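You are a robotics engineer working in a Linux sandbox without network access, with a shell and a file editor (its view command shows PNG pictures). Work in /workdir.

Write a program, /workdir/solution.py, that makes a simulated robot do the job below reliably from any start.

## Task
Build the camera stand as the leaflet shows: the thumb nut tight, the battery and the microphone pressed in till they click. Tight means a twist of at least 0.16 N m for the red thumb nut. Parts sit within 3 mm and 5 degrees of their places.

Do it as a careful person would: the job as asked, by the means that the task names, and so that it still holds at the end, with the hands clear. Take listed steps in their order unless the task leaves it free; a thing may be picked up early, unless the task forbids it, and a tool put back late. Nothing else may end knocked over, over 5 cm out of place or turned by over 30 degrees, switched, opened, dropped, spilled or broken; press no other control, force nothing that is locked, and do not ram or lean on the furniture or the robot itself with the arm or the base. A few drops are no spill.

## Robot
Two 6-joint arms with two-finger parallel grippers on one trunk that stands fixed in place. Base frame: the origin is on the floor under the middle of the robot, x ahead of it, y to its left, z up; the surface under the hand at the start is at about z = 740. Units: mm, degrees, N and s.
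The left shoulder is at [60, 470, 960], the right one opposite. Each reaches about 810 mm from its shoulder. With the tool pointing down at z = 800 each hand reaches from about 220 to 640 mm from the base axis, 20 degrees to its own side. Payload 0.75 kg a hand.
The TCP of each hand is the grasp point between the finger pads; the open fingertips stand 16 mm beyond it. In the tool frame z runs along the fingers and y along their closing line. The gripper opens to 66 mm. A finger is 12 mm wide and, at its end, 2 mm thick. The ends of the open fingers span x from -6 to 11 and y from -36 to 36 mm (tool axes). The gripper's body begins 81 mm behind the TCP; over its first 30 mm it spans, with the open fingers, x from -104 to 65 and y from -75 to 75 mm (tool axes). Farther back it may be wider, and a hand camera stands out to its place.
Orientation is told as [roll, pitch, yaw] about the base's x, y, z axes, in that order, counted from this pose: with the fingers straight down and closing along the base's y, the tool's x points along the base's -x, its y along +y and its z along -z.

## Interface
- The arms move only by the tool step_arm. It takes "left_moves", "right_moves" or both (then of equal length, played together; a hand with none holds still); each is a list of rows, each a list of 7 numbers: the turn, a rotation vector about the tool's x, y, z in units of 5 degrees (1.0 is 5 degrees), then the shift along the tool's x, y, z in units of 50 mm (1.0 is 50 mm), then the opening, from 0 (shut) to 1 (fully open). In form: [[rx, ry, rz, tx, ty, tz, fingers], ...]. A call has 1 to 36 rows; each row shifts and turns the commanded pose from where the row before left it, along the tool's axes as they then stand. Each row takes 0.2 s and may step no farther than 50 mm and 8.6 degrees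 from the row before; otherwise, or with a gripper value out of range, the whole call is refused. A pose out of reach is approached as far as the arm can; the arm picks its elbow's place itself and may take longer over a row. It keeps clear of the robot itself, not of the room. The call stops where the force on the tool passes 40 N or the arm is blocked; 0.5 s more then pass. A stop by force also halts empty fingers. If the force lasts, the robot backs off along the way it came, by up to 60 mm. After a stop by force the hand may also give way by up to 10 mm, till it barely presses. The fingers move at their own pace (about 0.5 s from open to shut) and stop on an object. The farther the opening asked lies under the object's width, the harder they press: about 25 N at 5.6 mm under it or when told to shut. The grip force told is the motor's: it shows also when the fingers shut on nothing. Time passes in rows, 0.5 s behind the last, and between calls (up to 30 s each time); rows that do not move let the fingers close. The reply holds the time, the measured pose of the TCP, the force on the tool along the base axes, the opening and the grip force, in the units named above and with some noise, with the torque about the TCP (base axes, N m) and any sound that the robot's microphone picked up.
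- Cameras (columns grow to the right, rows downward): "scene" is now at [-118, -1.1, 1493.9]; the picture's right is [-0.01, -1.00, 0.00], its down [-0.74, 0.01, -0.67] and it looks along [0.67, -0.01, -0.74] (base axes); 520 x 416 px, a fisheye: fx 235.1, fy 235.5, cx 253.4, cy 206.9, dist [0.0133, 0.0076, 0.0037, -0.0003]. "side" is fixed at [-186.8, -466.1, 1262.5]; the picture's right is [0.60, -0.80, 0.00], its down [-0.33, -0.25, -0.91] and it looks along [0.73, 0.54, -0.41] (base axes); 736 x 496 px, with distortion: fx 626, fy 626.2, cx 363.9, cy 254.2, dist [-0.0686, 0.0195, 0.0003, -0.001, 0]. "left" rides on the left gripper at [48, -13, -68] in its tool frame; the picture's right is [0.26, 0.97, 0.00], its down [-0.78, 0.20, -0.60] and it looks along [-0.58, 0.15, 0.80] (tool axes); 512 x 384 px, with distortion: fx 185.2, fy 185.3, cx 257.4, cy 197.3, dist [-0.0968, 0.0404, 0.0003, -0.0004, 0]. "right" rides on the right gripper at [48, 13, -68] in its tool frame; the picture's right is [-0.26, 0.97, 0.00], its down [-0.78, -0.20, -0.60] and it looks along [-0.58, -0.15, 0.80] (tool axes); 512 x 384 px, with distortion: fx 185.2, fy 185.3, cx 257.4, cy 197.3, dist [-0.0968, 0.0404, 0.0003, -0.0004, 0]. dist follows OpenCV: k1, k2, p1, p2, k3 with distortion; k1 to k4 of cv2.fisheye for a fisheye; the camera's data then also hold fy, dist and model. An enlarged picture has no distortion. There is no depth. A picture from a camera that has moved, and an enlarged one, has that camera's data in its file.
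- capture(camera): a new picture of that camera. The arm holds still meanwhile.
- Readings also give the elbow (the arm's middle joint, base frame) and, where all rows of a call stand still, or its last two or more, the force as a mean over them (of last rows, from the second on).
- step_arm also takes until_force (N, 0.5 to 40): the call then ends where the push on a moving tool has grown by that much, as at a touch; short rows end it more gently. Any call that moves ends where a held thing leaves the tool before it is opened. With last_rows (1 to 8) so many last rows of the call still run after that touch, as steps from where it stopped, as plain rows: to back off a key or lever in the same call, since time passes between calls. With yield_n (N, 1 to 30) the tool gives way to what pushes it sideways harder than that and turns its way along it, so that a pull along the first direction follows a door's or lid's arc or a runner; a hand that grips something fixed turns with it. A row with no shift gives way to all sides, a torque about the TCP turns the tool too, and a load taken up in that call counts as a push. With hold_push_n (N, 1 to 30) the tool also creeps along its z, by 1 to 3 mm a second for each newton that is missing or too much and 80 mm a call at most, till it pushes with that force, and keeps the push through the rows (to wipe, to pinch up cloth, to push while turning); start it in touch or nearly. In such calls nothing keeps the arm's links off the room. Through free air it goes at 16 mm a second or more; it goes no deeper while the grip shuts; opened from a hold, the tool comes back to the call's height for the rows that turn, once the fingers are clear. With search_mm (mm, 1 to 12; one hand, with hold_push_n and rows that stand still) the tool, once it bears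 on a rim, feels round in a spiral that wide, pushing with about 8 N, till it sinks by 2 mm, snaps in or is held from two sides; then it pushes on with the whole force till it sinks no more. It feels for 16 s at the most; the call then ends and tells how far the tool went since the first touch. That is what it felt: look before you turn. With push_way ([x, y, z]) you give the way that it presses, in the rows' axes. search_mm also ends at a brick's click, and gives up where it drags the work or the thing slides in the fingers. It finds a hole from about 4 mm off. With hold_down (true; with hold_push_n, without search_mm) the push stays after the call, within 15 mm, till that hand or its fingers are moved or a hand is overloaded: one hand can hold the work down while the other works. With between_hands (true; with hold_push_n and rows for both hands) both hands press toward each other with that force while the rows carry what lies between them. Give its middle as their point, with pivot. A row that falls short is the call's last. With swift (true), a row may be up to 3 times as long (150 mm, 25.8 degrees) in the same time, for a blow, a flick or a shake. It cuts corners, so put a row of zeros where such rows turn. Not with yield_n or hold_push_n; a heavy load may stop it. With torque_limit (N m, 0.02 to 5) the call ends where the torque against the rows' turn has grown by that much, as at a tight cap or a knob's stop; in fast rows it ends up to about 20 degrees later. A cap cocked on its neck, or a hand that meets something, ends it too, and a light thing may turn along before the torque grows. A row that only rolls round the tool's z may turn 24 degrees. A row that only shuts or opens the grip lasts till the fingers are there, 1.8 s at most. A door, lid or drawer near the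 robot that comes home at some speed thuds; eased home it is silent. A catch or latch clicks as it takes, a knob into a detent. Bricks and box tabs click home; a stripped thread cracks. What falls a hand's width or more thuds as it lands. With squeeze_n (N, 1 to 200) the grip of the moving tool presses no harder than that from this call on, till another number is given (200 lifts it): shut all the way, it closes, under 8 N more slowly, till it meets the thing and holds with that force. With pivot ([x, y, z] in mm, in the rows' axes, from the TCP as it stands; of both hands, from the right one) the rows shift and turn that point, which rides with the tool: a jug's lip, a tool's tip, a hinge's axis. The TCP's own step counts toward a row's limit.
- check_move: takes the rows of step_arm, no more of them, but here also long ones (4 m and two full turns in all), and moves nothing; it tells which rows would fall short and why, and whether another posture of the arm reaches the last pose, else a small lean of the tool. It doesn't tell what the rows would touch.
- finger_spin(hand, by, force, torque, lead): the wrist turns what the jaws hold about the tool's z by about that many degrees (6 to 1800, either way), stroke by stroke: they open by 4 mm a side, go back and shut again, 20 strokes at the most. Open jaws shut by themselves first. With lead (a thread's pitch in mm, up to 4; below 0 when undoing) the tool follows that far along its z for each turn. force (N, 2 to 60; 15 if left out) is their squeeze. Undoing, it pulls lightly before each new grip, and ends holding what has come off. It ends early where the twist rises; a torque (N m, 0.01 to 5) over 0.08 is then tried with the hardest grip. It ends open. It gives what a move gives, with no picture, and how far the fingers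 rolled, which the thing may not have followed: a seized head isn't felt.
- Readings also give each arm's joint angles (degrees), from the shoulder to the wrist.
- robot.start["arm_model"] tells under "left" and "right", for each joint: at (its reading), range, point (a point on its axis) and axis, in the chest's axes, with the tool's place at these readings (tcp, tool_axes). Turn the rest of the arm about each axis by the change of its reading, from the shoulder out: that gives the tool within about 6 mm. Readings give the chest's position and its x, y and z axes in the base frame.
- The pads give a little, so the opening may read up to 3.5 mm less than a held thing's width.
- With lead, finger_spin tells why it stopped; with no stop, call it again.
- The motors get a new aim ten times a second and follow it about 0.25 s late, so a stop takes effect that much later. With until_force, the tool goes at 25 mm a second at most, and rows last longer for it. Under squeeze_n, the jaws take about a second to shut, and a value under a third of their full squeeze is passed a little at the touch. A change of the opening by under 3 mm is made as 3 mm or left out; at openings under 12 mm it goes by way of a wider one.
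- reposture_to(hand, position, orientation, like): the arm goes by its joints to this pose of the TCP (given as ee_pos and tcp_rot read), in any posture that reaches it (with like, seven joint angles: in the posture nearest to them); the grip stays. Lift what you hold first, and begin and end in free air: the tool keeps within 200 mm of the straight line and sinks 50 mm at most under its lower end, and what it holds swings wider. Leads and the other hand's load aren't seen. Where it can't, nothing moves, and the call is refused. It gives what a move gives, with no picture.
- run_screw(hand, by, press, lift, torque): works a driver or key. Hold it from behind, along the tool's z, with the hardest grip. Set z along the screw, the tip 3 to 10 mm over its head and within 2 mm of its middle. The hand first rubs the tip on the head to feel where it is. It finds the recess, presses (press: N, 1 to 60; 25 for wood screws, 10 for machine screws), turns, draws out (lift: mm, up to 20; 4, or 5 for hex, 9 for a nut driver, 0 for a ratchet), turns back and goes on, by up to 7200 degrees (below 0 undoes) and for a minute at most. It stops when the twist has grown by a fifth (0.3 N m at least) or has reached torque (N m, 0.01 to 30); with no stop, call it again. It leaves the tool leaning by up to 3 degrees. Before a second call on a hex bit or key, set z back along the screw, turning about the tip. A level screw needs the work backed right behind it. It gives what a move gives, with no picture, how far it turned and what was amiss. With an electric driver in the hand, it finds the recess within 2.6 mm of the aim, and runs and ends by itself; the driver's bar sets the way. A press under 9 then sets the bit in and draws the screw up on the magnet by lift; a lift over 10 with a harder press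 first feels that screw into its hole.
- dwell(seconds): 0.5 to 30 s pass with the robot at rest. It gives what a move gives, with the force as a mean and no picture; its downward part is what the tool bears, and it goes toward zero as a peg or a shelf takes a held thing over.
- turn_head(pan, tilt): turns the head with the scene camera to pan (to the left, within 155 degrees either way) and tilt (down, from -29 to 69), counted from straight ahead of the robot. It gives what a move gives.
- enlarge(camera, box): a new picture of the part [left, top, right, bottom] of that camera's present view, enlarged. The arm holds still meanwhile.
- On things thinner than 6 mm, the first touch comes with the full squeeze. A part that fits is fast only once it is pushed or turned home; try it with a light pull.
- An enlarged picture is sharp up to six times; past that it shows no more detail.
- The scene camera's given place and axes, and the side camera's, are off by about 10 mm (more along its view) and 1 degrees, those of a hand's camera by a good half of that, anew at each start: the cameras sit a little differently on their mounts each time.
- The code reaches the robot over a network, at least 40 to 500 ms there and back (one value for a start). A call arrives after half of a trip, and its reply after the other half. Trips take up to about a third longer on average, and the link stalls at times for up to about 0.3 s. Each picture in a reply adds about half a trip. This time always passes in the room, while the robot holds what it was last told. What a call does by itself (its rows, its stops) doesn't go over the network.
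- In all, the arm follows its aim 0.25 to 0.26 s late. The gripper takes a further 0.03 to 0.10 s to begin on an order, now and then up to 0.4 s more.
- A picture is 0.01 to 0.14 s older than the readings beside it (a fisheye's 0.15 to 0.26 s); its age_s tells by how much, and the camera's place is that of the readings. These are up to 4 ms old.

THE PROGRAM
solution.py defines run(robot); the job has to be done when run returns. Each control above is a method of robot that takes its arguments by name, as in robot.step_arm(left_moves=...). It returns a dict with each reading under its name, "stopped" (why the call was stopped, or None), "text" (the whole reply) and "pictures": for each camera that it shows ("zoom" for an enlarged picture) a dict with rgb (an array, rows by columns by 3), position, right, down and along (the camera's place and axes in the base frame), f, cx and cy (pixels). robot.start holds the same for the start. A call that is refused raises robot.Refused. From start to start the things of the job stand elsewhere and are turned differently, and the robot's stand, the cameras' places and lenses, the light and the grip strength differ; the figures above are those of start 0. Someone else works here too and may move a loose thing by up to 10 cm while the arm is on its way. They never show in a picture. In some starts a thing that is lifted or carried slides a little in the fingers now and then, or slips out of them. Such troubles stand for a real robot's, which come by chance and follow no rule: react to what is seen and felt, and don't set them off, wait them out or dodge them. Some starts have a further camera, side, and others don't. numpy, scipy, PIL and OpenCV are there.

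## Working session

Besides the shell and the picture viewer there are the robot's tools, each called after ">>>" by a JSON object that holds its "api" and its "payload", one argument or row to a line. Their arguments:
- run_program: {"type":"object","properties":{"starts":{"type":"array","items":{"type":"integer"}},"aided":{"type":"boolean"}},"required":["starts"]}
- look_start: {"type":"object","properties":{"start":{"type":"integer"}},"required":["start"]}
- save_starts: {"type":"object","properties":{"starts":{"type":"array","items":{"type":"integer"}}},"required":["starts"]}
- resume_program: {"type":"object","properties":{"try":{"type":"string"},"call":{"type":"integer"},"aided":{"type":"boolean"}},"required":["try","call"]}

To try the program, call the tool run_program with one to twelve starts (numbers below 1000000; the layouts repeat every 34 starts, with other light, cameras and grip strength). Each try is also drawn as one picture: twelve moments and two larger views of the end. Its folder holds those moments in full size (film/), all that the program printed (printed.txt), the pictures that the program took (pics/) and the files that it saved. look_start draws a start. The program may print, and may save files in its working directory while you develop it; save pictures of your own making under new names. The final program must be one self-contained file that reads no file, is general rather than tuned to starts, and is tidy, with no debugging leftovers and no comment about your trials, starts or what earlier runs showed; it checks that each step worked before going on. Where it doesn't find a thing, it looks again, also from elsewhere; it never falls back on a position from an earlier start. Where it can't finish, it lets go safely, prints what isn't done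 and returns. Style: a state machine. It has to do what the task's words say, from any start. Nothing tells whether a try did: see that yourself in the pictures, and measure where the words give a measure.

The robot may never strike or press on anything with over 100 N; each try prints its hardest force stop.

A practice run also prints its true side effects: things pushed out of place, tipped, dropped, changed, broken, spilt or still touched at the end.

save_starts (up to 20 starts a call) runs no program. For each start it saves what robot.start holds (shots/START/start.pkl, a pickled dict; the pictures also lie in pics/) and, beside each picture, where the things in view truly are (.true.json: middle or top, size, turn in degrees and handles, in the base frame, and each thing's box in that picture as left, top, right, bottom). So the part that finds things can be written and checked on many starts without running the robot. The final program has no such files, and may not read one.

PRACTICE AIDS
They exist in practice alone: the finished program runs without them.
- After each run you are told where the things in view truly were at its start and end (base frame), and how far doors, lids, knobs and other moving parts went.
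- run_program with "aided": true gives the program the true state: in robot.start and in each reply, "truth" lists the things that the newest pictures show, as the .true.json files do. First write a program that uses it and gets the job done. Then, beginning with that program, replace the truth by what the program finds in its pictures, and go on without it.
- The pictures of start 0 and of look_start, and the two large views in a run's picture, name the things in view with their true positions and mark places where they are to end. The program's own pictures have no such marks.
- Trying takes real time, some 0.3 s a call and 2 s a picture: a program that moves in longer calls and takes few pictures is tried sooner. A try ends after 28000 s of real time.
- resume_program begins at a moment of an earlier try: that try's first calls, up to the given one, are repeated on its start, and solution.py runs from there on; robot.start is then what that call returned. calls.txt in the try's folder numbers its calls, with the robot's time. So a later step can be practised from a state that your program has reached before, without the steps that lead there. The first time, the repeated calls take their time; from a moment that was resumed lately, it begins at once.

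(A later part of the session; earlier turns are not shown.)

```bash
cd /workdir && cat src/70_plan.py
```

```text
# ---------------------------------------------------------------- the gripper, and what is in its way

FINGERTIP = 16.0
# The rail, the motor, the bracket and the camera: x, y and z ranges in the tool's frame.
HOUSING = np.array([[-26, 30, -75, 75, -105, -78], [-34, 22, -22, 22, -160, -105], [-106, -34, -23, 23, -142, -100],
                    [28, 68, -26, 26, -92, -60]], float)
# Room that is kept round the fingertips, the fingers, the housing and the arm's links.
ROOM, SNUG = (2.0, 6.0, 13.0, 48.0), (1.0, 3.0, 6.0, 42.0)
PLAYS = 6.0, 9.0, 13.0, 20.0
# How far a way may lead in toward the shoulder, and up, near its ends.
DETOURS = np.array([(0, 50), (0, 110), (0, 200), (70, 40), (70, 130), (150, 80), (150, 200)], float)
CELL, CORNER, CELLS = 2.0, np.array([-320.0, -700.0]), np.array([380, 700])


def finger_section(z, width):
    """The corners of a finger's cross-section at height z of the tool's frame."""
    back = FINGERTIP - max(z, -45)
    x0, x1, y0, y1 = -1.4 - 0.36 * back, 8.5 + 0.31 * back, 0.07 * back, 1.6 + 0.38 * back
    return rect((x1 - x0) / 2, (y1 - y0) / 2, z, (x0 + x1) / 2, (width + y0 + y1) / 2)


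def fingers_mesh(width):
    mesh = Mesh()
    for side in (1, -1):
        mesh.loft(BLACK, *[(finger_section(z, width) * [1, side, 1])[::side] for z in (-80, -45, -15, FINGERTIP)])
    return mesh


def fingertips_mesh(width):
    """The exact outline of the fingers' ends, by which a hand camera finds its place on the tool."""
    mesh = Mesh()
    root = np.array([[16.1, 16.5, -20], [-15, 14, -20], [-13.5, 3.26, -20], [18.3, 2.1, -20]])
    for side in (1, -1):
        sections = root + [0, width / 2, 0], finger_section(FINGERTIP, width)
        mesh.loft(BLACK, *[(section * [1, side, 1])[::side] for section in sections])
    keep = mesh.ends[:, :, 2].max(1) > 0
    mesh.ends, mesh.sides, mesh.sharp = mesh.ends[keep], mesh.sides[keep], np.zeros(keep.sum(), bool)
    return mesh


def gripper_mesh(width):
    mesh = fingers_mesh(width).lathe(BLACK, (40, -260), (40, -160), n=8)
    for box in HOUSING:
        mesh.box(BLACK, *box)
    return mesh


@functools.lru_cache(None)
def gripper_points(width):
    """Points on the gripper, each with the number of the room that it needs."""
    points, rooms = [], []
    for z in (16, 11, 6, 0, -7, -15, -25, -35, -45, -62):
        section = finger_section(z, width)
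        section = np.r_[section, (section[[0, 2]] + section[[1, 3]]) / 2]
        points += [section, section * [1, -1, 1]]
        rooms += [0 if z > -30 else 1] * 12
    for box in HOUSING:
        ticks = [np.linspace(a, b, int((b - a) / 26) + 2) for a, b in box.reshape(3, 2)]
        grid = np.array(list(itertools.product(ticks[0], ticks[1], box[4:])))
        points.append(grid)
        rooms += [2] * len(grid)
    points.append(np.array([[0, 0, -165], [0, 0, -200.0]]))
    return np.concatenate(points), np.array(rooms + [3, 3])


def fouls(points, width):
    """Whether any of these points of the tool's frame is in the way of jaws that close to this width."""
    x, y, z = points.T
    back = FINGERTIP - z
    hit = (back > -2) & (x > -2.5 - 0.36 * back) & (x < 9.5 + 0.31 * back) \
        & (np.abs(y) > width / 2 + 2 + 0.07 * back) & (np.abs(y) < width / 2 + 14 + 0.38 * back)
    for box in HOUSING:
        hit |= np.all((points > box[::2] - 12) & (points < box[1::2] + 12), 1)
    return hit.any()


class Relief:
    """The heights of all that stands on the table, widened by each of the rooms."""

    def __init__(self, things, room=ROOM):
        grid = CORNER + CELL * np.moveaxis(np.indices(CELLS), 0, -1)
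        leaflet = np.clip((grid[..., 0] - 200) * 1.7, 0, 280) * (np.abs(grid[..., 1]) < 260)
        top = np.maximum(ground(grid), leaflet).astype(np.float32)
        for part, pose in things.items():
            points = apply(pose, np.r_[part.skin, part.corners])
            np.maximum.at(top, self.cells(points), points[:, 2])
        discs = [cv2.getStructuringElement(cv2.MORPH_ELLIPSE, (2 * int(r / CELL) + 1,) * 2) for r in room]
        self.tops = np.array([cv2.dilate(top, disc) + 0.7 * r for disc, r in zip(discs, room)], np.float32)
        self.top = cv2.dilate(top, np.ones((3, 3), np.uint8))

    @staticmethod
    def cells(points):
        ij = np.clip((points[..., :2] - CORNER) / CELL + 0.5, 0, CELLS - 1).astype(int)
        return ij[..., 0], ij[..., 1]

    def clearance(self, poses, points, rooms):
        """For each pose, by how much these points clear what is under them."""
        poses = poses.astype(np.float32)
        placed = points.astype(np.float32) @ np.swapaxes(poses[:, :3, :3], 1, 2) + poses[:, None, :3, 3]
        return (placed[..., 2] - self.tops[(rooms,) + self.cells(placed)]).min(1)

    def play(self, tools, width):
        """For each pose of the tool, how much wider than width its jaws can come and go; 0 if it has no room."""
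        plays = np.zeros(len(tools))
        live = np.flatnonzero(self.clearance(tools, *gripper_points(round(width))) > 0)
        for play in PLAYS:
            points = gripper_points(round(min(width + play, FULL_OPENING)))
            for back in (0, 15, 40):
                live = live[self.clearance(tools[live] @ shift(z=-back), *points) > 0]
            plays[live] = play
        return plays

    def arm_clearance(self, arm, q, width, load=None):
        """The clearance of an arm at these joint positions, with the points of what it holds."""
        elbow, wrist, _ = arm.linkage.links(q)
        poses = arm.calibration.pose(q)
        points, rooms = gripper_points(round(width))
        if load is not None:
            points, rooms = np.r_[points, load], np.r_[rooms, np.ones(len(load), int)]
        forearm = wrist[:, None] + np.linspace(0, 1, 7)[:, None] * (elbow - wrist)[:, None]
        forearm = apply(arm.calibration.base, forearm)
        return np.minimum(self.clearance(poses, points, rooms),
                          (forearm[..., 2] - self.tops[(3,) + self.cells(forearm)] - 15).min(1))

    def route(self, arm, goal, width, load=None):
        """A path of joint positions to the goal that keeps clear of everything."""
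        def detours(q):
            T = arm.linkage.forward(q)
            inward = unit((arm.linkage.shoulder - T[:3, 3]) * [1, 1, 0])
            moved = frame(p=DETOURS @ np.array([inward, UP])) @ T
            return [q, *np.clip(arm.linkage.inverse(moved), JOINT_RANGE[0] - 5, JOINT_RANGE[1] + 2)]

        wanted = min(30, self.arm_clearance(arm, np.array([arm.q, goal]), width, load).min() - 2)
        best = (-np.inf, None, None)
        for vias in itertools.product(detours(arm.q), detours(goal)):
            corners = [arm.q, *vias, goal]
            path = np.concatenate([np.linspace(a, b, int(np.abs(b - a).max() / 1.5) + 2)[1:]
                                   for a, b in zip(corners, corners[1:])])
            from_ends = np.minimum(np.abs(path - arm.q).max(1), np.abs(path - goal).max(1))
            clearance = self.arm_clearance(arm, path, width, load)
            short = np.minimum(wanted + 2.5 * from_ends, 40) - clearance
            score = -max(short.max(), 0) - 0.05 * len(path)
            if score > best[0]:
                best = (score, path, clearance.min())
        if best[2] < min(wanted, 0) - 3:
            raise Setback(f"no free way for the {arm.name} arm")
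        return best[1]


# ---------------------------------------------------------------- choosing grasps

BACK_OFF = 65.0
SHALLOW = 4.5
REGRASP_COST = 4.0
STROKE_STEP, STROKE_OPENING = 5, 44


def discomfort(q):
    """Grows as the joints near their limits or a singular posture; infinite beyond them."""
    margin = np.minimum(q - JOINT_RANGE[0], JOINT_RANGE[1] - q) / [10, 12, 25, 60, 25, 25]
    return np.where(margin.min(-1) < 0, np.inf, np.sum(np.maximum(1 - margin, 0) ** 2, -1))


class Grasps:
    """Ways to hold a part: poses[k, i] is the tool's pose in the part's frame, for its twin i."""

    def __init__(self, poses, widths, costs):
        self.poses, self.widths, self.costs = np.array(poses), np.array(widths), np.array(costs)

    @classmethod
    def of(cls, part):
        poses, widths, costs = [], [], []
        skin = np.r_[part.skin, part.corners]
        for (rank, (point, axis, width)), shy in itertools.product(enumerate(part.pinches), (0.0, SHALLOW)):
            for y, angle in itertools.product((axis, -axis), np.arange(0, 360, 5.0)):
                z = exp_rot(angle * y) @ (-UP if abs(y[2]) < 0.5 else np.eye(3)[0])
                G = frame(np.c_[np.cross(y, z), y, z], point) @ shift(*-PINCH - shy * UP)
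                known = poses and np.abs(np.array(poses) - G).max((2, 3)).min() < 1e-3
                if not known and not fouls(apply(inv(G), skin), width):
                    poses.append(part.twins @ G)
                    widths.append(width)
                    costs.append(0.3 * rank + (width > 50) + 0.4 * shy)
        return cls(poses, widths, costs)

    def like(self, grasp):
        """Which of these grasps resemble that one."""
        return np.sum(self.poses[..., :3, :3] * grasp[:3, :3], (2, 3)).max(1) > 1 + 2 * np.cos(np.radians(20))

    def rate(self, arm, pose, relief, rise, play, steepest):
        """The cost of each grasp on the part at a pose, where the jaws should have this play; and its best twin."""
        tools = (pose @ self.poses).reshape(-1, 4, 4)
        kinds = np.repeat(np.arange(len(self.poses)), self.poses.shape[1])
        tilt = np.degrees(np.arccos(np.clip(-tools[:, 2, 2], -1, 1)))
        cost = np.where(tilt < steepest, (tilt / 45) ** 2 + 0.3 * (tools[:, 2, 0] > 0.1), np.inf)
        for moved in (lambda T: T, lambda T: shift(z=rise) @ T, lambda T: T @ shift(z=-BACK_OFF)):
            live = np.flatnonzero(np.isfinite(cost))
            cost[live] += discomfort(arm.calibration.joints(moved(tools[live]), exact=False)) / 2
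        for width in np.unique(self.widths):
            live = np.flatnonzero(np.isfinite(cost) & (self.widths[kinds] == width))
            plays = relief.play(tools[live], width)
            cost[live] += np.where(plays > 0, 1.2 * np.maximum(1 - plays / play, 0), np.inf)
            live = live[plays > 0]
            clear = relief.arm_clearance(arm, arm.joints(tools[live]), width)
            cost[live] += np.where(clear < 0, np.inf, 0.5 * np.exp(-np.abs(clear) / 2))
        cost = cost.reshape(self.poses.shape[:2])
        return cost.min(1) + self.costs / 2, cost.argmin(1)


class Move:
    """One pick and place: the arm, its grasp and the jaws' width on the part, and where the part goes."""

    def __init__(self, part, arm, grasp, width, target, final, room, cost=0.0):
        self.part, self.arm, self.grasp, self.width = part, arm, grasp, width
        self.target, self.final, self.room, self.cost = target, final, room, cost
        self.failures, self.looks, self.torques = 0, 0, []


def free_spots(part, arms, relief):
    """A few roomy places on the mat, within easy reach of one arm or of both."""
    def distance(taken):
        return CELL * cv2.distanceTransform(1 - taken.astype(np.uint8), cv2.DIST_L2, 5)[relief.cells(spots)]

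    spots = np.array(list(itertools.product(np.arange(-120.0, 121, 10), np.arange(-360.0, 361, 10))))
    room, elbow_room = distance(relief.top != MAT), distance(relief.top > FOOT + 1)
    merit = np.minimum(elbow_room, 70) + np.minimum(room, part.sprawl + 15) - 1e4 * (room < 0.75 * part.sprawl + 6)
    far = np.array([np.linalg.norm(spots - arm.shoulder[:2], axis=1) for arm in arms])
    chosen = []
    for strain, count in ((np.abs(far[0] - 430), 2), (np.abs(far[1] - 430), 2), (far.max(0) - 560, 3)):
        score = merit - 0.4 * np.maximum(strain, 0)
        for _ in range(count):
            if score.max() > -5e3:
                chosen.append(spots[np.argmax(score)])
                score[np.linalg.norm(spots - chosen[-1], axis=1) < 45] = -np.inf
    return chosen


def resting_places(part, spots):
    return [part.lying(up, yaw, *spot) for spot in spots for up in part.ups[:part.steady] for yaw in part.yaws(up, 30)]


def without(things, part):
    return {other: pose for other, pose in things.items() if other is not part}


class Planner:
    """Chooses the picks and places. It is given things: the poses of the parts, by part."""

    def __init__(self, parts, arms):
        self.parts, self.arms = parts, arms
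        self.grasps = {part: Grasps.of(part) for part in parts}
        self.penalties = {part: np.zeros((2, len(self.grasps[part].poses))) for part in parts}

    def blame(self, move):
        """Makes a grasp that has failed, and those like it, dearer."""
        self.penalties[move.part][self.arms.index(move.arm)] += 0.7 * self.grasps[move.part].like(move.grasp)

    def rate(self, part, pose, relief, rise=40, play=20, steepest=60):
        """The costs and the best twins, by arm and grasp."""
        return np.array([self.grasps[part].rate(arm, pose, relief, rise, play, steepest) for arm in self.arms])

    def when_due(self, part, things):
        """The other things as they will be at a part's turn."""
        return {**without(things, part), **{other: other.place() for other in self.parts[:self.parts.index(part)]}}

    def way(self, part, things, room=ROOM, aside=None):
        """The first move of a part's cheapest way to its seat, by way of the mat if need be.

        With aside, a list of spots, the part goes to one of them, to be taken from there at its turn."""
        relief = Relief(without(things, part), room)
        later = relief if aside is None else Relief(self.when_due(part, things), room)
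        start, start_twins = self.rate(part, things[part], relief, part.rise, steepest=75).swapaxes(0, 1)
        start = start + self.penalties[part] + 3 * (room == SNUG)
        places, rated = [part.place()], [self.rate(part, part.place(), later, part.travel + 25, 9, 100)]
        if np.isfinite(start.min()) and (aside or (start + rated[0][:, 0]).min() > start.min() + REGRASP_COST):
            places += resting_places(part, aside or free_spots(part, self.arms, relief))
            rated += [self.rate(part, pose, later) for pose in places[1:]]
        costs = np.array(rated)[:, :, 0]
        to_go = np.r_[0, np.full(len(places) - 1, np.inf)]
        for _ in range(3):
            to_go[1:] = (costs[1:] + (costs + to_go[:, None, None]).min(0)).min((1, 2)) + REGRASP_COST
        if aside is not None:
            to_go[0], rated = np.inf, rated[:1] + [self.rate(part, pose, relief) for pose in places[1:]]
        total = start + np.array(rated)[:, :, 0] + to_go[:, None, None]
        place, hand, kind = np.unravel_index(np.argmin(total), total.shape)
        grasps = self.grasps[part]
        grasp, there = grasps.poses[kind, [int(start_twins[hand, kind]), int(rated[place][hand, 1, kind])]]
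        return Move(part, self.arms[hand], grasp, grasps.widths[kind], places[place] @ there @ inv(grasp),
                    bool(place == 0), room, total.min())

    def rescue(self, part, things):
        """The move that brings a part into the open, if the stand is going to shut it in."""
        for room in (ROOM, SNUG):
            now, later = (self.rate(part, things[part], Relief(others, room), part.rise, steepest=75)[:, 0].min()
                          for others in (without(things, part), self.when_due(part, things)))
            if later < min(now + REGRASP_COST / 2, np.inf) or self.penalties[part].max() > 2:
                break
            move = self.way(part, things, room, aside=free_spots(part, self.arms, Relief(things)))
            if move.cost < later + REGRASP_COST + 3:
                return move
        return None

    def clearing(self, blocker, due, things):
        """The move that takes a part out of the way of the one that is due."""
        gain = self.way(due, without(things, blocker)).cost
        spots = [spot for spot in free_spots(blocker, self.arms, Relief(things)) if gain < 2 * REGRASP_COST
                 and self.way(due, {**things, blocker: blocker.lying(UP, 0, *spot)}).cost < gain + 1]
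        move = self.way(blocker, things, aside=spots)
        move.cost += gain - 2
        return move

    def next_move(self, due, things):
        waiting = [part for part in things if self.parts.index(part) > self.parts.index(due)]
        for part in waiting:
            if move := self.rescue(part, things):
                return move
        moves = [self.way(due, things)]
        if moves[0].cost > 2 * REGRASP_COST:
            moves.append(self.way(due, things, SNUG))
            moves += [self.clearing(part, due, things) for part in waiting
                      if min(np.linalg.norm(part.middle() - spot) for spot in (due.middle(), due.place()[:3, 3])) < 200]
        move = min(moves, key=lambda move: move.cost)
        if not np.isfinite(move.cost):
            raise Setback(f"no hand can bring the {due.name} to its place")
        return move

    def laying(self, move, grasp, things):
        """The easiest way to put a held part down on the mat."""
        part, arm, relief = move.part, move.arm, Relief(things, move.room)
        grasps = Grasps([part.twins @ grasp], [move.width], [0])
        places = resting_places(part, free_spots(part, [arm, arm], relief))
        rated = [grasps.rate(arm, place, relief, 40, 20, 85) for place in places]
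        if not any(np.isfinite(cost[0]) for cost, _ in rated):
            raise Setback(f"there is no room to put the {part.name} down")
        best = np.argmin([cost[0] for cost, _ in rated])
        return Move(part, arm, grasp, move.width, places[best] @ part.twins[rated[best][1][0]], False, move.room)

    def strokes(self, nut, things):
        """The arm and the grasp that turn the nut farthest in one stroke."""
        relief, grasps, options = Relief(without(things, nut)), self.grasps[nut], []
        for (hand, arm), (kind, grasp) in itertools.product(enumerate(self.arms), enumerate(grasps.poses[:, 0])):
            tilt = angle_between(grasp[:3, 2], -UP)
            if tilt < 65 and not grasps.costs[kind]:
                span, begin = longest_stroke(arm, nut.pose, grasp, relief)
                cost = (tilt / 90) ** 2 + 0.3 * self.penalties[nut][hand, kind] - np.log(span + 1)
                options += [Move(nut, arm, grasp, grasps.widths[kind], begin, True, ROOM, cost)] * int(span >= 20)
        if not options:
            raise Setback(f"no hand can turn the {nut.name}")
        return min(options, key=lambda move: move.cost)


def lookout(arm, spot, turn, relief):
    """Joint positions from which a hand's camera looks at a spot from the board's middle, or from so far aside."""
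    heading = np.degrees(np.arctan2(spot[1], spot[0] + 60)) + turn
    poses = np.array([frame(rot_z(heading + aside) @ rot_y(180 - slant), spot) @ shift(z=-distance) @ frame(rot_z(roll))
                      @ frame(rot_x(-12)) @ inv(arm.camera) for aside, slant, distance, roll in itertools.product(
                          (0, -20, 20), (55, 45, 30), (230, 280), np.arange(0, 360, 20))])
    q = arm.joints(poses)
    cost = discomfort(q) + np.arange(len(q)) // 18 * 0.15 + 2 * (1 + poses[:, 2, 2])
    cost[relief.arm_clearance(arm, q, FULL_OPENING) < 25] = np.inf
    return q[np.argmin(cost)] if np.isfinite(cost.min()) else None


def can_turn(arm, tools, relief):
    """Which of a row of tool poses round the nut the arm can pass through, with its jaws open."""
    q = arm.calibration.joints(tools, exact=False)
    free = (relief.clearance(tools, *gripper_points(STROKE_OPENING + 2)) > 0) & (discomfort(q) < 1.2) & (q[:, 2] > 36)
    free[1:] &= np.abs(np.diff(q, axis=0)).max(1) < 3 * STROKE_STEP
    return free


def longest_stroke(arm, nut, grasp, relief):
    """How far, at the most, this grasp can turn the nut clockwise; and the nut's pose where that stroke begins."""
    poses = nut @ frame(rot_z(np.arange(720, 0, -STROKE_STEP)))
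    edges = np.flatnonzero(np.diff(np.r_[0, can_turn(arm, poses @ grasp, relief), 0])).reshape(-1, 2)
    if not len(edges):
        return 0.0, nut
    first, last = edges[np.argmax(edges[:, 1] - edges[:, 0])]
    return STROKE_STEP * (last - first - 1), poses[first]
```

```bash
cd /workdir && cat src/00_head.py src/10_geom.py src/30_parts.py
```

```text
"""Builds the camera stand of the leaflet with two arms.

The parts are known as simple meshes. They are found and followed by fitting those meshes to the
pictures; the fixed board is the reference that calibrates the cameras and the soft arms. A state
machine takes each part through look, pick, (re-lay), fit and check, in the leaflet's order.
Units: mm, degrees, N. Poses are 4 x 4 matrices.
"""
import copy
import functools
import itertools

import cv2
import numpy as np
from scipy.spatial.transform import Rotation

# ---------------------------------------------------------------- geometry

UP = np.array([0.0, 0.0, 1.0])


def unit(v):
    v = np.asarray(v, float)
    return v / np.maximum(np.linalg.norm(v, axis=-1, keepdims=True), 1e-12)


def skew(v):
    return np.array([[0, -v[2], v[1]], [v[2], 0, -v[0]], [-v[1], v[0], 0.0]])


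def exp_rot(w):
    """Rotation matrix of a rotation vector in degrees."""
    angle = np.radians(np.linalg.norm(w))
    K = skew(unit(w))
    return np.eye(3) + np.sin(angle) * K + (1 - np.cos(angle)) * K @ K


def log_rot(R):
    return Rotation.from_matrix(R).as_rotvec(degrees=True)


def axis_rot(axis, degrees):
    """Rotations about x, y or z (axis 0, 1, 2); degrees may be an array."""
    a = np.radians(np.asarray(degrees, float))
    i, j = (axis + 1) % 3, (axis + 2) % 3
    R = np.zeros(a.shape + (3, 3))
    R[..., axis, axis] = 1
    R[..., i, i] = R[..., j, j] = np.cos(a)
    R[..., j, i] = np.sin(a)
    R[..., i, j] = -np.sin(a)
    return R


def rot_x(a):
    return axis_rot(0, a)


def rot_y(a):
    return axis_rot(1, a)


def rot_z(a):
    return axis_rot(2, a)


def rot_between(a, b):
    """The shortest rotation that takes direction a to direction b."""
    axis = np.cross(unit(a), unit(b))
    if np.linalg.norm(axis) < 1e-9:
        axis = np.cross(unit(a), np.eye(3)[1 if abs(unit(a)[1]) < 0.9 else 0])
    return exp_rot(unit(axis) * angle_between(a, b))


def angle_between(a, b):
    return float(np.degrees(np.arccos(np.clip(unit(a) @ unit(b), -1, 1))))


def frame(R=np.eye(3), p=(0, 0, 0)):
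    R, p = np.asarray(R, float), np.asarray(p, float)
    T = np.zeros(np.broadcast_shapes(R.shape[:-2], p.shape[:-1]) + (4, 4))
    T[..., :3, :3], T[..., :3, 3], T[..., 3, 3] = R, p, 1
    return T


def shift(x=0.0, y=0.0, z=0.0):
    return frame(p=(x, y, z))


def inv(T):
    R = np.swapaxes(T[..., :3, :3], -1, -2)
    return frame(R, -(R @ T[..., :3, 3:])[..., 0])


def apply(T, points):
    return np.asarray(points, float) @ T[:3, :3].T + T[:3, 3]


def twist(x, centre):
    """The motion that shifts by x[:3] and turns by x[3:] about centre."""
    R = exp_rot(x[3:])
    return frame(R, centre + x[:3] - R @ centre)


def twist_between(A, B, centre):
    """The twist about centre that takes pose A to pose B."""
    D = B @ inv(A)
    return np.r_[apply(D, centre) - centre, log_rot(D[:3, :3])]


def gap(A, B):
    """Distance and angle between two poses."""
    x = twist_between(A, B, A[:3, 3])
    return float(np.linalg.norm(x[:3])), float(np.linalg.norm(x[3:]))


def blend(A, B, t):
    return twist(t * twist_between(A, B, A[:3, 3]), A[:3, 3]) @ A


def spread(mm, degrees):
    """Covariance of a twist with these standard deviations."""
    return np.diag(np.r_[np.broadcast_to(mm, 3), np.broadcast_to(degrees, 3)].astype(float) ** 2)


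def carried(covariance, T, centre):
    """A covariance given in the axes of frame T and about its origin, as one about centre in the world."""
    R = T[:3, :3]
    A = np.block([[R, np.radians(skew(T[:3, 3] - centre)) @ R], [np.zeros((3, 3)), R]])
    return A @ covariance @ A.T


def cube(middle, half):
    return middle + np.array(list(itertools.product((-1, 1), repeat=3))) * half


# ---------------------------------------------------------------- the kit
# The world frame is the board's: its origin lies on the table under the board's middle, x points
# away from the robot and y to its left.

WOOD, GREEN, BLACK, WHITE, RED, ORANGE, BLUE, STEEL, GLASS, NAVY = range(10)
MAT, FOOT = 9.0, 19.0
SOCKET, TRAY, GRID = (-5.0, 44.8), (-5.0, 106.9), (-5.0, -63.6)
COLUMN_HOLDER = (75.0, 362.0)
CRADLE, PIN = 110.2, -62.1
# Flat tops of the board and of what is fixed on it: x, y, half sizes, height.
TERRACES = [(0, 0, 150, 395, MAT), (-5, 2.5, 68, 127.5, FOOT), (*SOCKET, 19, 19, 53), (*TRAY, 32, 17, 29),
            (-79.6, -206.3, 18, 24, 24.5), (85.3, -345.7, 14, 14, 27), (*COLUMN_HOLDER, 20, 20, 39)]


def ground(points, margin=0.0, terraces=TERRACES):
    """Height of the table or the board under these points."""
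    height = np.zeros(np.shape(points)[:-1])
    for x, y, half_x, half_y, top in terraces:
        over = (np.abs(points[..., 0] - x) < half_x + margin) & (np.abs(points[..., 1] - y) < half_y + margin)
        height[over] = top
    return height


def floor(points):
    """The same without the small things that stand on the board."""
    return ground(points, terraces=TERRACES[:2])


def board_mesh():
    mesh = Mesh().box(WOOD, -150, 150, -395, 395, 0, 7.2).decal(GREEN, rect(144, 389.2, MAT - 0.3))
    for x, y, half_x, half_y, top in TERRACES[4:]:
        mesh.stack(WOOD, (half_x, half_y, MAT), (half_x, half_y, top), x=x, y=y)
    return mesh.decal(WOOD, circle(13.9, TERRACES[4][4] + 0.1, *TERRACES[4][:2]))


def foot_mesh():
    mesh = Mesh().stack(BLACK, (68, 127.5, MAT), (68, 127.5, FOOT - 1), (67, 126.5, FOOT), x=-5, y=2.5)
    mesh.decal(WHITE, rect(55.7, 55.7, FOOT + 0.1, *GRID)).decal(RED, circle(6.5, FOOT + 0.2, *GRID, n=16))
    mesh.stack(BLACK, (18.9, 18.9, FOOT), (18.9, 18.9, 53), (11.7, 11.7, 53), (10.3, 10.3, 51.6), (10.3, 10.3, FOOT),
               x=SOCKET[0], y=SOCKET[1], hollow=True)
    return mesh.stack(BLACK, (32.1, 16.9, FOOT), (32.1, 16.9, 28.8), (29.6, 14.6, 28.8), (28.3, 13.3, 27.5),
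                      (28.3, 13.3, FOOT), x=TRAY[0], y=TRAY[1], hollow=True)


def column_mesh():
    mesh = Mesh().stack(STEEL, (10, 10, 0), (10, 10, 140))
    mesh.stack(STEEL, (7.05, 7.05, 140), (7.05, 7.05, 160.4), (5.5, 5.5, 162))
    return mesh.lathe(STEEL, (4, 162), (4, 173), (3, 174), n=16)


def arm_mesh():
    mesh = Mesh().box(BLACK, -77.8, -14.9, -10.8, 10.8, 0, 7.2).box(BLACK, 14.9, CRADLE - 33.9, -10.8, 10.8, 0, 7.2)
    mesh.stack(BLACK, (14.9, 14.9, 0), (14.9, 14.9, 22), (7.3, 7.3, 22), (7.3, 7.3, 0), hollow=True)
    mesh.lathe(STEEL, (4.05, 7.2), (4.05, 33.2), (2.7, 37), x=PIN, n=16)
    mesh.stack(BLACK, (33.9, 24.9, 0), (33.9, 24.9, 17.2), (32, 23, 17.2), (30.5, 21.5, 15.7), (30.5, 21.5, 0),
               x=CRADLE, hollow=True)
    a = np.radians(np.arange(0, 360, 15))
    hole = np.c_[np.cos(a), np.sin(a), 0 * a]
    rim = hole / np.maximum(np.abs(hole[:, :1]) / 30.5, np.abs(hole[:, 1:2]) / 21.5) + [CRADLE, 0, 0]
    hole = 14.8 * hole + [CRADLE, 0, 0]
    mesh.loft(BLACK, rim, rim + 6.9 * UP, hole + 6.9 * UP, hole, hollow=True, edges=False)
    mesh.lathe(BLACK, (14.81, 0), (14.81, 6.9), (14.8, 6.9), (14.8, 0), x=CRADLE, n=24, hollow=True)
    for turn, inner in ((0, 33.9), (90, 24.9), (180, None), (270, 24.9)):
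        T = frame(rot_z(turn), (CRADLE, 0, 0))
        if inner:
            mesh.loft(BLACK, *[apply(T, rect((69 - inner) / 2, 5.8, z, (69 + inner) / 2)) for z in (0, 7)])
        mesh.loft(BLACK, *[apply(T, rect(half, 5.8, z, 69 - half)) for half, z in ((2.2, 7), (2.2, 13.8), (1, 16))])
    return mesh


def camera_mesh():
    mesh = Mesh().block(BLUE, 30, 21, 13, 43, 1.5).lathe(BLACK, (10.5, 0), (12, 1.5), (12, 13))
    mesh.decal(GLASS, rect(10, 14.9, 43.1, 17.1)).decal(GLASS, rect(10, 14.9, 43.1, -17.1))
    return mesh.decal(STEEL, circle(4.1, 43.1, n=16)).decal(BLACK, circle(2.4, 43.2, n=16))


def microphone_mesh():
    mesh = Mesh().lathe(WOOD, (0.8, 0), (1.7, 1.5), (1.7, 14), n=12).lathe(STEEL, (8, 14), (8, 34), n=24)
    return mesh.lathe(BLACK, (8.7, 34), (12, 37.3), (12, 54), (8.3, 60), n=24)


def tube_mesh(colour, *profile, n=32):
    return Mesh().lathe(colour, *profile, hollow=True, n=n)


def nut_mesh():
    return tube_mesh(RED, (9.5, 0), (9.5, 4.4), (15, 4.5), (15, 14.55), (14.55, 15), (4.75, 15), (4.3, 14.55), (4.3, 0),
                     n=40)


class Part:
    """A part of the kit, and what is known of it at present.

    anchor: the middle of its main patch of colour. order: how many turns about its z leave it the same.
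    ups: its directions that can point up when it lies about; the steady ones come first.
    pinches: (point, closing axis, width) for the fingertips. seat: its pose on the part named base.
    travel: how far it moves from the first touch to its seat. fastening: what is done to it there.
    """

    def __init__(self, name, mesh, colour, anchor, order, ups, steady, pinches, base, seat, travel, fastening=None):
        self.name, self.mesh, self.colour, self.anchor = name, mesh, colour, np.array(anchor, float)
        self.order, self.ups, self.steady, self.pinches = order, unit(ups), steady, pinches
        self.base, self.seat, self.travel, self.fastening = base, seat, travel, fastening
        self.corners = np.unique(mesh.quads.reshape(-1, 3).round(2), axis=0)
        self.skin = mesh.surface(3.0)[0]
        self.dabs, faces = mesh.surface(3.0 * np.sqrt(len(self.skin) / 150))
        self.dab_colours = mesh.colours[faces]
        self.radius = np.linalg.norm(self.corners - self.anchor, axis=1).max()
        self.sprawl = np.linalg.norm((self.corners - self.anchor) @ rot_between(self.ups[0], UP)[:2].T, axis=1).max()
        self.twins = frame(rot_z(np.arange(order) * 360 / order))
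        self.rise = max(45.0, travel + 25)
        self.entry = 2.0 if fastening == "thread" else 4.0
        self.sway = 2.0 if name in ("ring light", "thumb nut") else 0.8
        self.play = spread(0.3, 0.7) if base else spread((0.7, 0.7, 0.05), (0.05, 0.05, 0.3))
        self.pose = None
        self.threaded = self.seated = False

    @property
    def round(self):
        return self.order > 4

    def chain(self):
        """The parts that carry this one in the stand, from the foot up, and itself."""
        return (self.base.chain() if self.base else ()) + (self,)

    def place(self):
        """Its pose in the finished stand."""
        return self.base.place() @ self.seat if self.base else self.pose

    def middle(self, pose=None):
        return apply(self.pose if pose is None else pose, self.anchor)

    def lying(self, up, yaw, x, y):
        """Its pose when it lies with its anchor over x, y."""
        R = rot_z(yaw) @ rot_between(up, UP)
        height = floor(np.array([x, y])) - ((self.corners - self.anchor) @ R[2]).min()
        return frame(R, (x, y, height)) @ shift(*-self.anchor)

    def yaws(self, up, step):
        """The turns about the vertical that give different looks."""
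        if up[2] > 0.999:
            return [0.0] if self.round else np.arange(0, 360 / self.order, step)
        return np.arange(0, 360, step)

    def nearest_twin(self, pose, like):
        """Of the poses that look the same as pose, the one nearest to like."""
        M = pose[:3, :3].T @ like[:3, :3]
        turn = np.degrees(np.arctan2(M[1, 0] - M[0, 1], M[0, 0] + M[1, 1]))
        if not self.round:
            turn = np.round(turn * self.order / 360) * 360 / self.order
        return pose @ frame(rot_z(turn))


def make_kit():
    """The parts by their names, in the leaflet's order."""
    X, Y, Z = np.eye(3)
    parts = [
        Part("foot", foot_mesh(), BLACK, (-5, 2.5, FOOT), 1, [Z], 1, [], None, np.eye(4), 0),
        Part("battery", Mesh().block(ORANGE, 28, 13, 0, 26, 1.3), ORANGE, (0, 0, 13), 2, [Z, Y, X, -Z], 2,
             [((0, 0, 21), Y, 26), ((0, 0, 21), X, 56), ((0, 0, 13), X, 56), ((0, 0, 13), Z, 26)],
             "foot", shift(*TRAY, FOOT), 10, "click"),
        Part("column", column_mesh(), STEEL, (0, 0, 80), 4, [Z, X], 2,
             [((0, 0, 85), Y, 20), ((0, 0, 120), Y, 20)], "foot", shift(*SOCKET, FOOT), 34),
        Part("arm", arm_mesh(), BLACK, (CRADLE, 0, 9), 1, [Z], 1,
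             [((0, 0, 13), Y, 30), ((0, 0, 18), X, 30)], "column", frame(rot_z(-90), (0, 0, 140)), 22),
        Part("thumb nut", nut_mesh(), RED, (0, 0, 9), 24, [Z, X], 1,
             [((0, 0, 11.5), Y, 30)], "column", shift(0, 0, 162.4), 11.6, "thread"),
        Part("counterweight", tube_mesh(STEEL, (19, 0), (19, 24), (5.5, 24), (4.3, 22.8), (4.3, 0)), STEEL,
             (0, 0, 12), 24, [Z, X], 1, [((0, 0, 14), Y, 38)], "arm", shift(PIN, 0, 7.2), 30),
        Part("ring light", tube_mesh(STEEL, (64, 0), (64, 17), (63, 18), (46.6, 18), (45.6, 17), (45.6, 0), n=64),
             STEEL, (0, 0, 14), 36, [Z], 1, [((0, 54.8, 13), Y, 18.4), ((0, 54.8, 16), Y, 18.4)],
             "arm", shift(CRADLE, 0, 7), 9),
        Part("camera", camera_mesh(), BLUE, (0, 0, 28), 2, [Z, Y, X, -Z, (0, 0.81, 0.59), (0.58, 0, 0.81)], 3,
             [((0, 0, 34), Y, 42), ((0, 0, 34), X, 60), ((0, 0, 28), X, 60)],
             "arm", shift(CRADLE, 0, -6.1), 10.3),
        Part("microphone", microphone_mesh(), BLACK, (0, 0, 46), 24, [X, (0.95, 0, -0.3), (0.75, 0, 0.66), Z], 1,
             [((0, 0, 44), Y, 24), ((0, 0, 51), Y, 24), ((0, 0, 24), Y, 16), ((0, 0, 30), Z, 60)],
             "camera", shift(0, 0, 29), 14, "click"),
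    ]
    kit = {part.name: part for part in parts}
    for part in parts:
        part.base = kit.get(part.base)
    return kit
```

```bash
cd /workdir && cat src/60_arm.py
```

```text
# ---------------------------------------------------------------- the arms
# Joints: waist, shoulder, elbow, forearm roll, wrist pitch, wrist roll.

UPPER_ARM, FOREARM, HAND = 305.85, 300.0, 199.72
TOOL_AXES = np.array([[0, 0, 1.0], [0, 1, 0], [-1, 0, 0]])
JOINT_RANGE = np.array([[-60, -90, 30, -150, 14, -168], [130, 68, 160, 150, 118, 168]], float)
STIFFNESS = np.array([43, 265, 227, 20, 37, 10.4])
# How far a joint trails its aim: by friction, by friction per metre of lever, and by sag per metre of lever.
DRAG = np.array([0.11, 0.02, 0.02, 0.06, 0.1, 0.07])
LOAD_DRAG = np.array([0, 1.5, 0.85, 0, 0, 0])
SAG = np.array([0, 2.6, 1.6, 7.2, 0.8, 0])
# How exactly a joint makes a small step, and the errors of a pose that weigh alike.
STEP_SCATTER = np.array([0.09, 0.2, 0.12])
TOLERANCE = np.array([0.4, 0.4, 1.0, 0.55, 0.55, 0.55])
# The motors ignore turns of the tool below about half a degree, so every other row rolls by this much.
FLICK = np.array([0, 0, 0, 0, 0, 0.8])
FULL_OPENING = 66.0
PINCH = np.array([3.5, 0.0, 8.0])


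class Setback(Exception):
    """A step did not work out; the job goes on from a fresh look at the table."""


class Linkage:
    """The nominal geometry of one arm, in the base frame."""

    def __init__(self, side):
        self.signs = np.array([side, 1, 1, side, 1, side])
        self.shoulder = np.array([60.0, -470.0 * side, 960.0])

    def links(self, q):
        """Elbow, wrist and tool pose."""
        q = np.asarray(q, float) * self.signs
        waist = rot_z(q[..., 0])
        elbow = self.shoulder + UPPER_ARM * (waist @ rot_y(q[..., 1] - 78.77))[..., 0]
        forearm = waist @ rot_y(q[..., 1] + q[..., 2] - 90)
        wrist = elbow + FOREARM * forearm[..., 0]
        R = forearm @ rot_x(q[..., 3]) @ rot_y(q[..., 4]) @ rot_x(q[..., 5]) @ TOOL_AXES
        return elbow, wrist, frame(R, wrist + HAND * R[..., 2])

    def forward(self, q):
        return self.links(q)[2]

    def inverse(self, T):
        """Joints for a tool pose, elbow up; the arm is nearly straight where the pose is too far off."""
        x, y, z = np.moveaxis(T[..., :3, 3] - HAND * T[..., :3, 2] - self.shoulder, -1, 0)
        out = np.hypot(x, y)
        bend = np.arccos(np.clip((out ** 2 + z ** 2 - UPPER_ARM ** 2 - FOREARM ** 2) / (2 * UPPER_ARM * FOREARM),
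                                 -1, 0.997))
        rise = np.arctan2(z, out) + np.arctan2(FOREARM * np.sin(bend), UPPER_ARM + FOREARM * np.cos(bend))
        waist, bend, rise = np.degrees([np.arctan2(y, x), bend, rise])
        M = np.swapaxes(rot_z(waist) @ rot_y(bend - rise), -1, -2) @ T[..., :3, :3] @ TOOL_AXES.T
        wrist = np.degrees([np.arctan2(M[..., 1, 0], -M[..., 2, 0]), np.arccos(np.clip(M[..., 0, 0], -1, 1)),
                            np.arctan2(M[..., 0, 1], M[..., 0, 2])])
        return np.stack([waist, 78.77 - rise, bend + 11.23, *wrist], -1) * self.signs

    def rates(self, q, point):
        """Metres that a point of the tool moves, along x, y and z, per radian of each joint."""
        T = self.forward(np.asarray(q)[..., None, :] + 0.01 * np.r_[np.zeros((1, 6)), np.eye(6)])
        places = T[..., :3, :3] @ np.asarray(point, float) + T[..., :3, 3]
        return (places[..., 1:, :] - places[..., :1, :]) / np.radians(10)

    def levers(self, q):
        """The levers with which the hand's weight acts on the joints."""
        return self.rates(q, (0, 0, -130))[..., 2]


class Calibration:
    """A Kalman estimate of where the tool truly is in the world, given the joint readings.

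    Its errors: joint offsets, joint sag, a twist of the arm's foot, and a rest that holds only nearby.
    """
    NEARBY = np.array([1.5, 1.5, 1.5, 0.5, 0.5, 0.5])

    def __init__(self, linkage):
        self.linkage, self.base = linkage, np.eye(4)
        self.errors = np.zeros(24)
        self.doubt = np.diag(np.r_[1, 1, 1.2, 2.5, 2, 1.5, 0, 1, 1, 4, 4, 0, 9, 9, 9, 0.8, 0.8, 0.8, self.NEARBY] ** 2)

    def bias(self, q, errors):
        return errors[:6] + errors[6:12] * self.linkage.levers(q)

    def ends(self, errors):
        return self.base @ twist(errors[12:18], self.linkage.shoulder), twist(errors[18:], np.zeros(3))

    def pose(self, q, errors=None):
        errors = self.errors if errors is None else errors
        foot, tip = self.ends(errors)
        return foot @ self.linkage.forward(q + self.bias(q, errors)) @ tip

    def joints(self, T, exact=True):
        foot, tip = self.ends(self.errors)
        true = self.linkage.inverse(inv(foot) @ T @ inv(tip))
        q = true - self.errors[:6]
        for _ in range(2 * exact):
            q = true - self.bias(q, self.errors)
        return q

    def forecast(self, q, centre):
        """How the tool's twist about centre depends on the errors, and its covariance."""
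        T = self.pose(q)
        H = np.array([twist_between(T, self.pose(q, self.errors + 0.01 * e), centre) for e in np.eye(24)]).T * 100
        return H, H @ self.doubt @ H.T + spread(0.1, 0.03)

    def learn(self, H, before, x, after):
        """Takes in a fit that found the twist x and narrowed its covariance from before to after."""
        gain = self.doubt @ H.T @ np.linalg.inv(before)
        self.errors = self.errors + gain @ x
        self.doubt = self.doubt - gain @ (before - after) @ gain.T

    def moved(self, degrees):
        keep = np.r_[np.ones(18), np.full(6, np.exp(-degrees / 60))]
        self.errors = self.errors * keep
        self.doubt = self.doubt * np.outer(keep, keep)
        self.doubt[18:, 18:] += np.diag(self.NEARBY ** 2 * (1 - keep[-1] ** 2) + self.NEARBY ** 2 * 0.01)


class Arm:
    """Moves one soft arm to poses in the world, leading its joints by their friction and sag."""

    def __init__(self, rig, name):
        self.rig, self.name, self.side = rig, name, -1 if name == "left" else 1
        self.linkage = Linkage(self.side)
        self.calibration = Calibration(self.linkage)
        self.q, self.trim = None, np.zeros(6)
        self.read(rig.robot.start)
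        self.lose_aim()
        self.opening = FULL_OPENING
        self.camera = inv(self.told) @ camera_pose(rig.lens[name])
        self.mount_error = np.eye(4)
        self.parked = False

    def read(self, reply):
        R = Rotation.from_euler("xyz", reply[self.name + "_tcp_rot"], degrees=True).as_matrix()
        self.told = frame(R @ np.diag([-1.0, 1, -1]), reply[self.name + "_ee_pos"])
        self.width, self.force = reply[self.name + "_width"], np.array(reply[self.name + "_force"])
        self.torque = np.array(reply[self.name + "_torque"])
        before, self.q = self.q, self.linkage.inverse(self.told)
        travel = 0.0 if before is None else np.abs(self.q - before).max()
        if travel > 0.5:
            self.calibration.moved(travel)
            self.trim *= np.exp(-travel / 150)

    @property
    def pose(self):
        return self.calibration.pose(self.q)

    @property
    def shoulder(self):
        return apply(self.calibration.base, self.linkage.shoulder)

    def joints(self, T):
        return self.calibration.joints(T)

    def jacobian(self, point):
        """The twist about a point of the tool per degree of each joint."""
        poses = self.calibration.pose(self.q + 0.01 * np.r_[np.zeros((1, 6)), np.eye(6)])
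        return np.array([twist_between(poses[0], T, apply(poses[0], point)) for T in poses[1:]]).T * 100

    def drag(self, q):
        return DRAG + LOAD_DRAG * np.abs(self.linkage.levers(q))

    def at_ease(self, q):
        """The aim that holds the joints at q, with their friction idle."""
        return q + SAG * self.linkage.levers(q) + self.trim

    def strain(self, force, point, q=None):
        """How far the joints give when a point of the tool presses with this force."""
        return np.degrees(self.linkage.rates(self.q if q is None else q, point) @ force / STIFFNESS)

    def command(self, aims, **options):
        """Sends the aim through these joint positions."""
        self.rest, rows = np.array(aims[-1]), []
        for T in self.linkage.forward(aims + np.outer(np.arange(len(aims))[::-1] % 2, -FLICK * self.side)):
            start = self.aim
            distance, angle = gap(start, T)
            count = int(max(distance / 48, angle / 8.3)) + 1
            for k in range(count):
                following = blend(start, T, (k + 1) / count)
                D, self.aim = inv(self.aim) @ following, following
                rows.append([float(a) for a in (*log_rot(D[:3, :3]) / 5, *D[:3, 3] / 50, self.opening / FULL_OPENING)])
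        self.parked = False
        for k in range(0, len(rows), 36):
            reply = self.rig.call("step_arm", **{self.name + "_moves": rows[k:k + 36]}, **options)
            if reply["stopped"]:
                self.lose_aim()
                raise Setback(f"the {self.name} arm was stopped: {reply['stopped']}")

    def lose_aim(self):
        self.rest = self.at_ease(self.q)
        self.aim, self.aim_known = self.linkage.forward(self.rest), False

    def regain_aim(self):
        """Makes the commanded pose known again; needs free air."""
        if not self.aim_known:
            angles = Rotation.from_matrix(self.aim[:3, :3] @ np.diag([-1.0, 1, -1])).as_euler("xyz", degrees=True)
            self.rig.call("reposture_to", hand=self.name, position=self.aim[:3, 3].tolist(),
                          orientation=angles.tolist(), like=np.insert(self.q, 2, 0).tolist())
            self.aim_known = True

    def follow(self, path, speed=25.0):
        """Moves along joint positions, gently at both ends, by at most about speed mm a row."""
        path = np.vstack([self.q, path])
        places = self.linkage.forward(path)[:, :3, 3]
        steps = np.maximum(np.linalg.norm(np.diff(places, axis=0), axis=1), 4 * np.abs(np.diff(path, axis=0)).max(1))
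        along = np.r_[0, np.cumsum(steps + 1e-6)]
        t = np.linspace(0, 1, int(1.5 * along[-1] / speed) + 3)
        path = np.array([np.interp(along[-1] * t * t * (3 - 2 * t), along, joint) for joint in path.T]).T
        way, ways = np.zeros(6), []
        for change in np.diff(path, axis=0):
            way = np.clip(way + change / 0.05, -1, 1)
            ways.append(way)
        path, ways = np.r_[path[1:], path[[-1, -1, -1]]], np.r_[ways, [way, 0 * way, 0 * way]]
        self.command(self.at_ease(path) + ways * self.drag(path))

    def line(self, goal, speed=12.0):
        """Moves the tool straight to a pose."""
        start = self.pose
        distance, angle = gap(start, goal)
        count = int(max(distance / 8, angle / 3)) + 1
        path = self.joints(np.array([blend(start, goal, (k + 1) / count) for k in range(count)]))
        if np.abs(np.diff(np.vstack([self.q, path]), axis=0)).max() > 45 or path[:, 1].max() > 70.5:
            raise Setback(f"the {self.name} arm cannot go straight on")
        self.follow(path, speed)

    def error(self, goal, point):
        return twist_between(self.pose, goal, apply(self.pose, point))

    def correction(self, error, point):
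        """The joint step that best makes up for an error; it spares the coarse joints where it can."""
        J, wanted, steps = self.jacobian(point) / TOLERANCE[:, None], error / TOLERANCE, []
        for coarse in itertools.product((0, 1), repeat=3):
            step = np.linalg.lstsq(J * np.r_[coarse, 1, 1, 1], wanted, rcond=1e-3)[0] * np.r_[coarse, 1, 1, 1]
            steps.append((np.sum((wanted - J @ step) ** 2) + np.sum((J[:, :3] * STEP_SCATTER * coarse) ** 2), step))
        return min(steps, key=lambda entry: entry[0])[1]

    def nudge(self, step):
        """Turns the joints by a small step: their aim overshoots by their friction and comes back."""
        rest = self.rest + step
        self.command([rest + np.clip(step / 0.05, -1, 1) * self.drag(self.q)] * 2 + [rest] * 2)

    def settle(self, goal, point=PINCH, slack=1.0):
        """Nudges the joints till a point of the tool, in free air, stands as it would at a nearby pose."""
        lag = np.zeros(3)
        for _ in range(8):
            error = self.error(goal, point)
            if np.all(np.abs(error) < slack * TOLERANCE * [1, 1, 1.5, 1.3, 1.3, 1.3]):
                break
            step = self.correction(error * min(0.8, 4 / np.linalg.norm(error[:3])), point)
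            lag += (self.jacobian(point) @ step - error)[:3]
            self.nudge(step)
            lag += self.error(goal, point)[:3]
            if np.linalg.norm(lag) > 6:
                self.ease()
                return
        self.trim = np.clip(self.trim + self.rest - self.at_ease(self.q), -1, 1)

    def move(self, goal, point=PINCH, slack=1.0):
        """Takes a point of the tool to where it is at a pose; a light touch ends the move early."""
        if np.any(np.abs(self.error(goal, point)) > 3):
            self.line(goal)
        if np.linalg.norm(self.error(goal, point)[:3]) > 8:
            raise Setback(f"something is in the way of the {self.name} hand")
        self.settle(goal, point, slack)

    def downward(self, point):
        """The joint step that lowers a point of the tool by a millimetre, and the lead that it takes."""
        step = np.linalg.lstsq(self.jacobian(point), [0, 0, -1, 0, 0, 0], rcond=1e-3)[0]
        return step, np.clip(step / 0.03, -1, 1) * self.drag(self.q)

    def steer(self, error, point):
        """The step of the wrist's joints that makes up for a sideways error."""
        weights = np.array([1, 1, 0, 0.5, 0.5, 1]) / TOLERANCE
        J = self.jacobian(point)[:, 3:] * weights[:, None]
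        return np.r_[0, 0, 0, np.linalg.lstsq(J, error * weights, rcond=1e-3)[0]]

    def ease(self):
        self.command([self.at_ease(self.q)] * 2)

    def grip(self, opening, **options):
        self.opening = float(np.clip(opening, 0, FULL_OPENING))
        self.command([self.rest] * 4, **options)


class Rig:
    """The robot: passes the readings of each call on to the arms, and takes the pictures."""

    def __init__(self, robot):
        self.robot, self.lens, self.clicked = robot, robot.start["pictures"], False
        self.arms = [Arm(self, "left"), Arm(self, "right")]
        self.base, self.scene = np.eye(4), None

    def call(self, control, **arguments):
        try:
            reply = getattr(self.robot, control)(**arguments)
        except self.robot.Refused as refusal:
            raise Setback(f"{control} was refused: {refusal}") from refusal
        for arm in self.arms:
            arm.read(reply)
        heard = [line for line in reply["text"].splitlines() if line.startswith("heard")]
        self.clicked |= any(word in line for line in heard for word in ("snap", "click"))
        return reply

    def face_table(self):
        self.call("turn_head", pan=0, tilt=45)
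        self.scene = self.robot.capture(camera="scene")["pictures"]["scene"]

    def enlarged(self, camera, uv=None):
        """An undistorted picture of what lies at these pixels, or of all that the camera sees."""
        size = np.array(self.lens[camera]["rgb"].shape[1::-1])
        low, high = np.zeros(2), size
        if uv is not None:
            shape = size / size[0] if camera != "scene" else np.ones(2)
            half = shape * np.clip((np.ptp(uv, axis=0) / shape).max(), size[0] / 6, size[1]) / 2
            middle = np.clip((uv.min(0) + uv.max(0)) / 2, half, size - half)
            low, high = middle - half, middle + half
        return self.robot.enlarge(camera=camera, box=[int(a) for a in (*low, *high)])["pictures"]["zoom"]

    def scene_view(self, points):
        """The head camera's view of these points of the world."""
        local = apply(inv(self.base @ camera_pose(self.scene)), points)
        off_axis = np.arctan2(np.linalg.norm(local[:, :2], axis=1), local[:, 2])
        uv = unit(local[:, :2]) * off_axis[:, None] * self.scene["f"] + [self.scene["cx"], self.scene["cy"]]
        picture = self.enlarged("scene", uv)
        return View(picture, self.base @ camera_pose(picture), ("scene",))

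    def hand_view(self, arm, points=None):
        """A hand camera's view of these points of the tool's frame; its pose is in that frame, too."""
        uv = None
        if points is not None:
            lens = self.lens[arm.name]
            local = apply(inv(arm.mount_error @ arm.camera), points)
            uv = local[:, :2] / np.maximum(local[:, 2:], 20) * lens["f"] + [lens["cx"], lens["cy"]]
        picture = self.enlarged(arm.name, uv)
        return View(picture, arm.mount_error @ inv(arm.told) @ camera_pose(picture), ("hand",))
```

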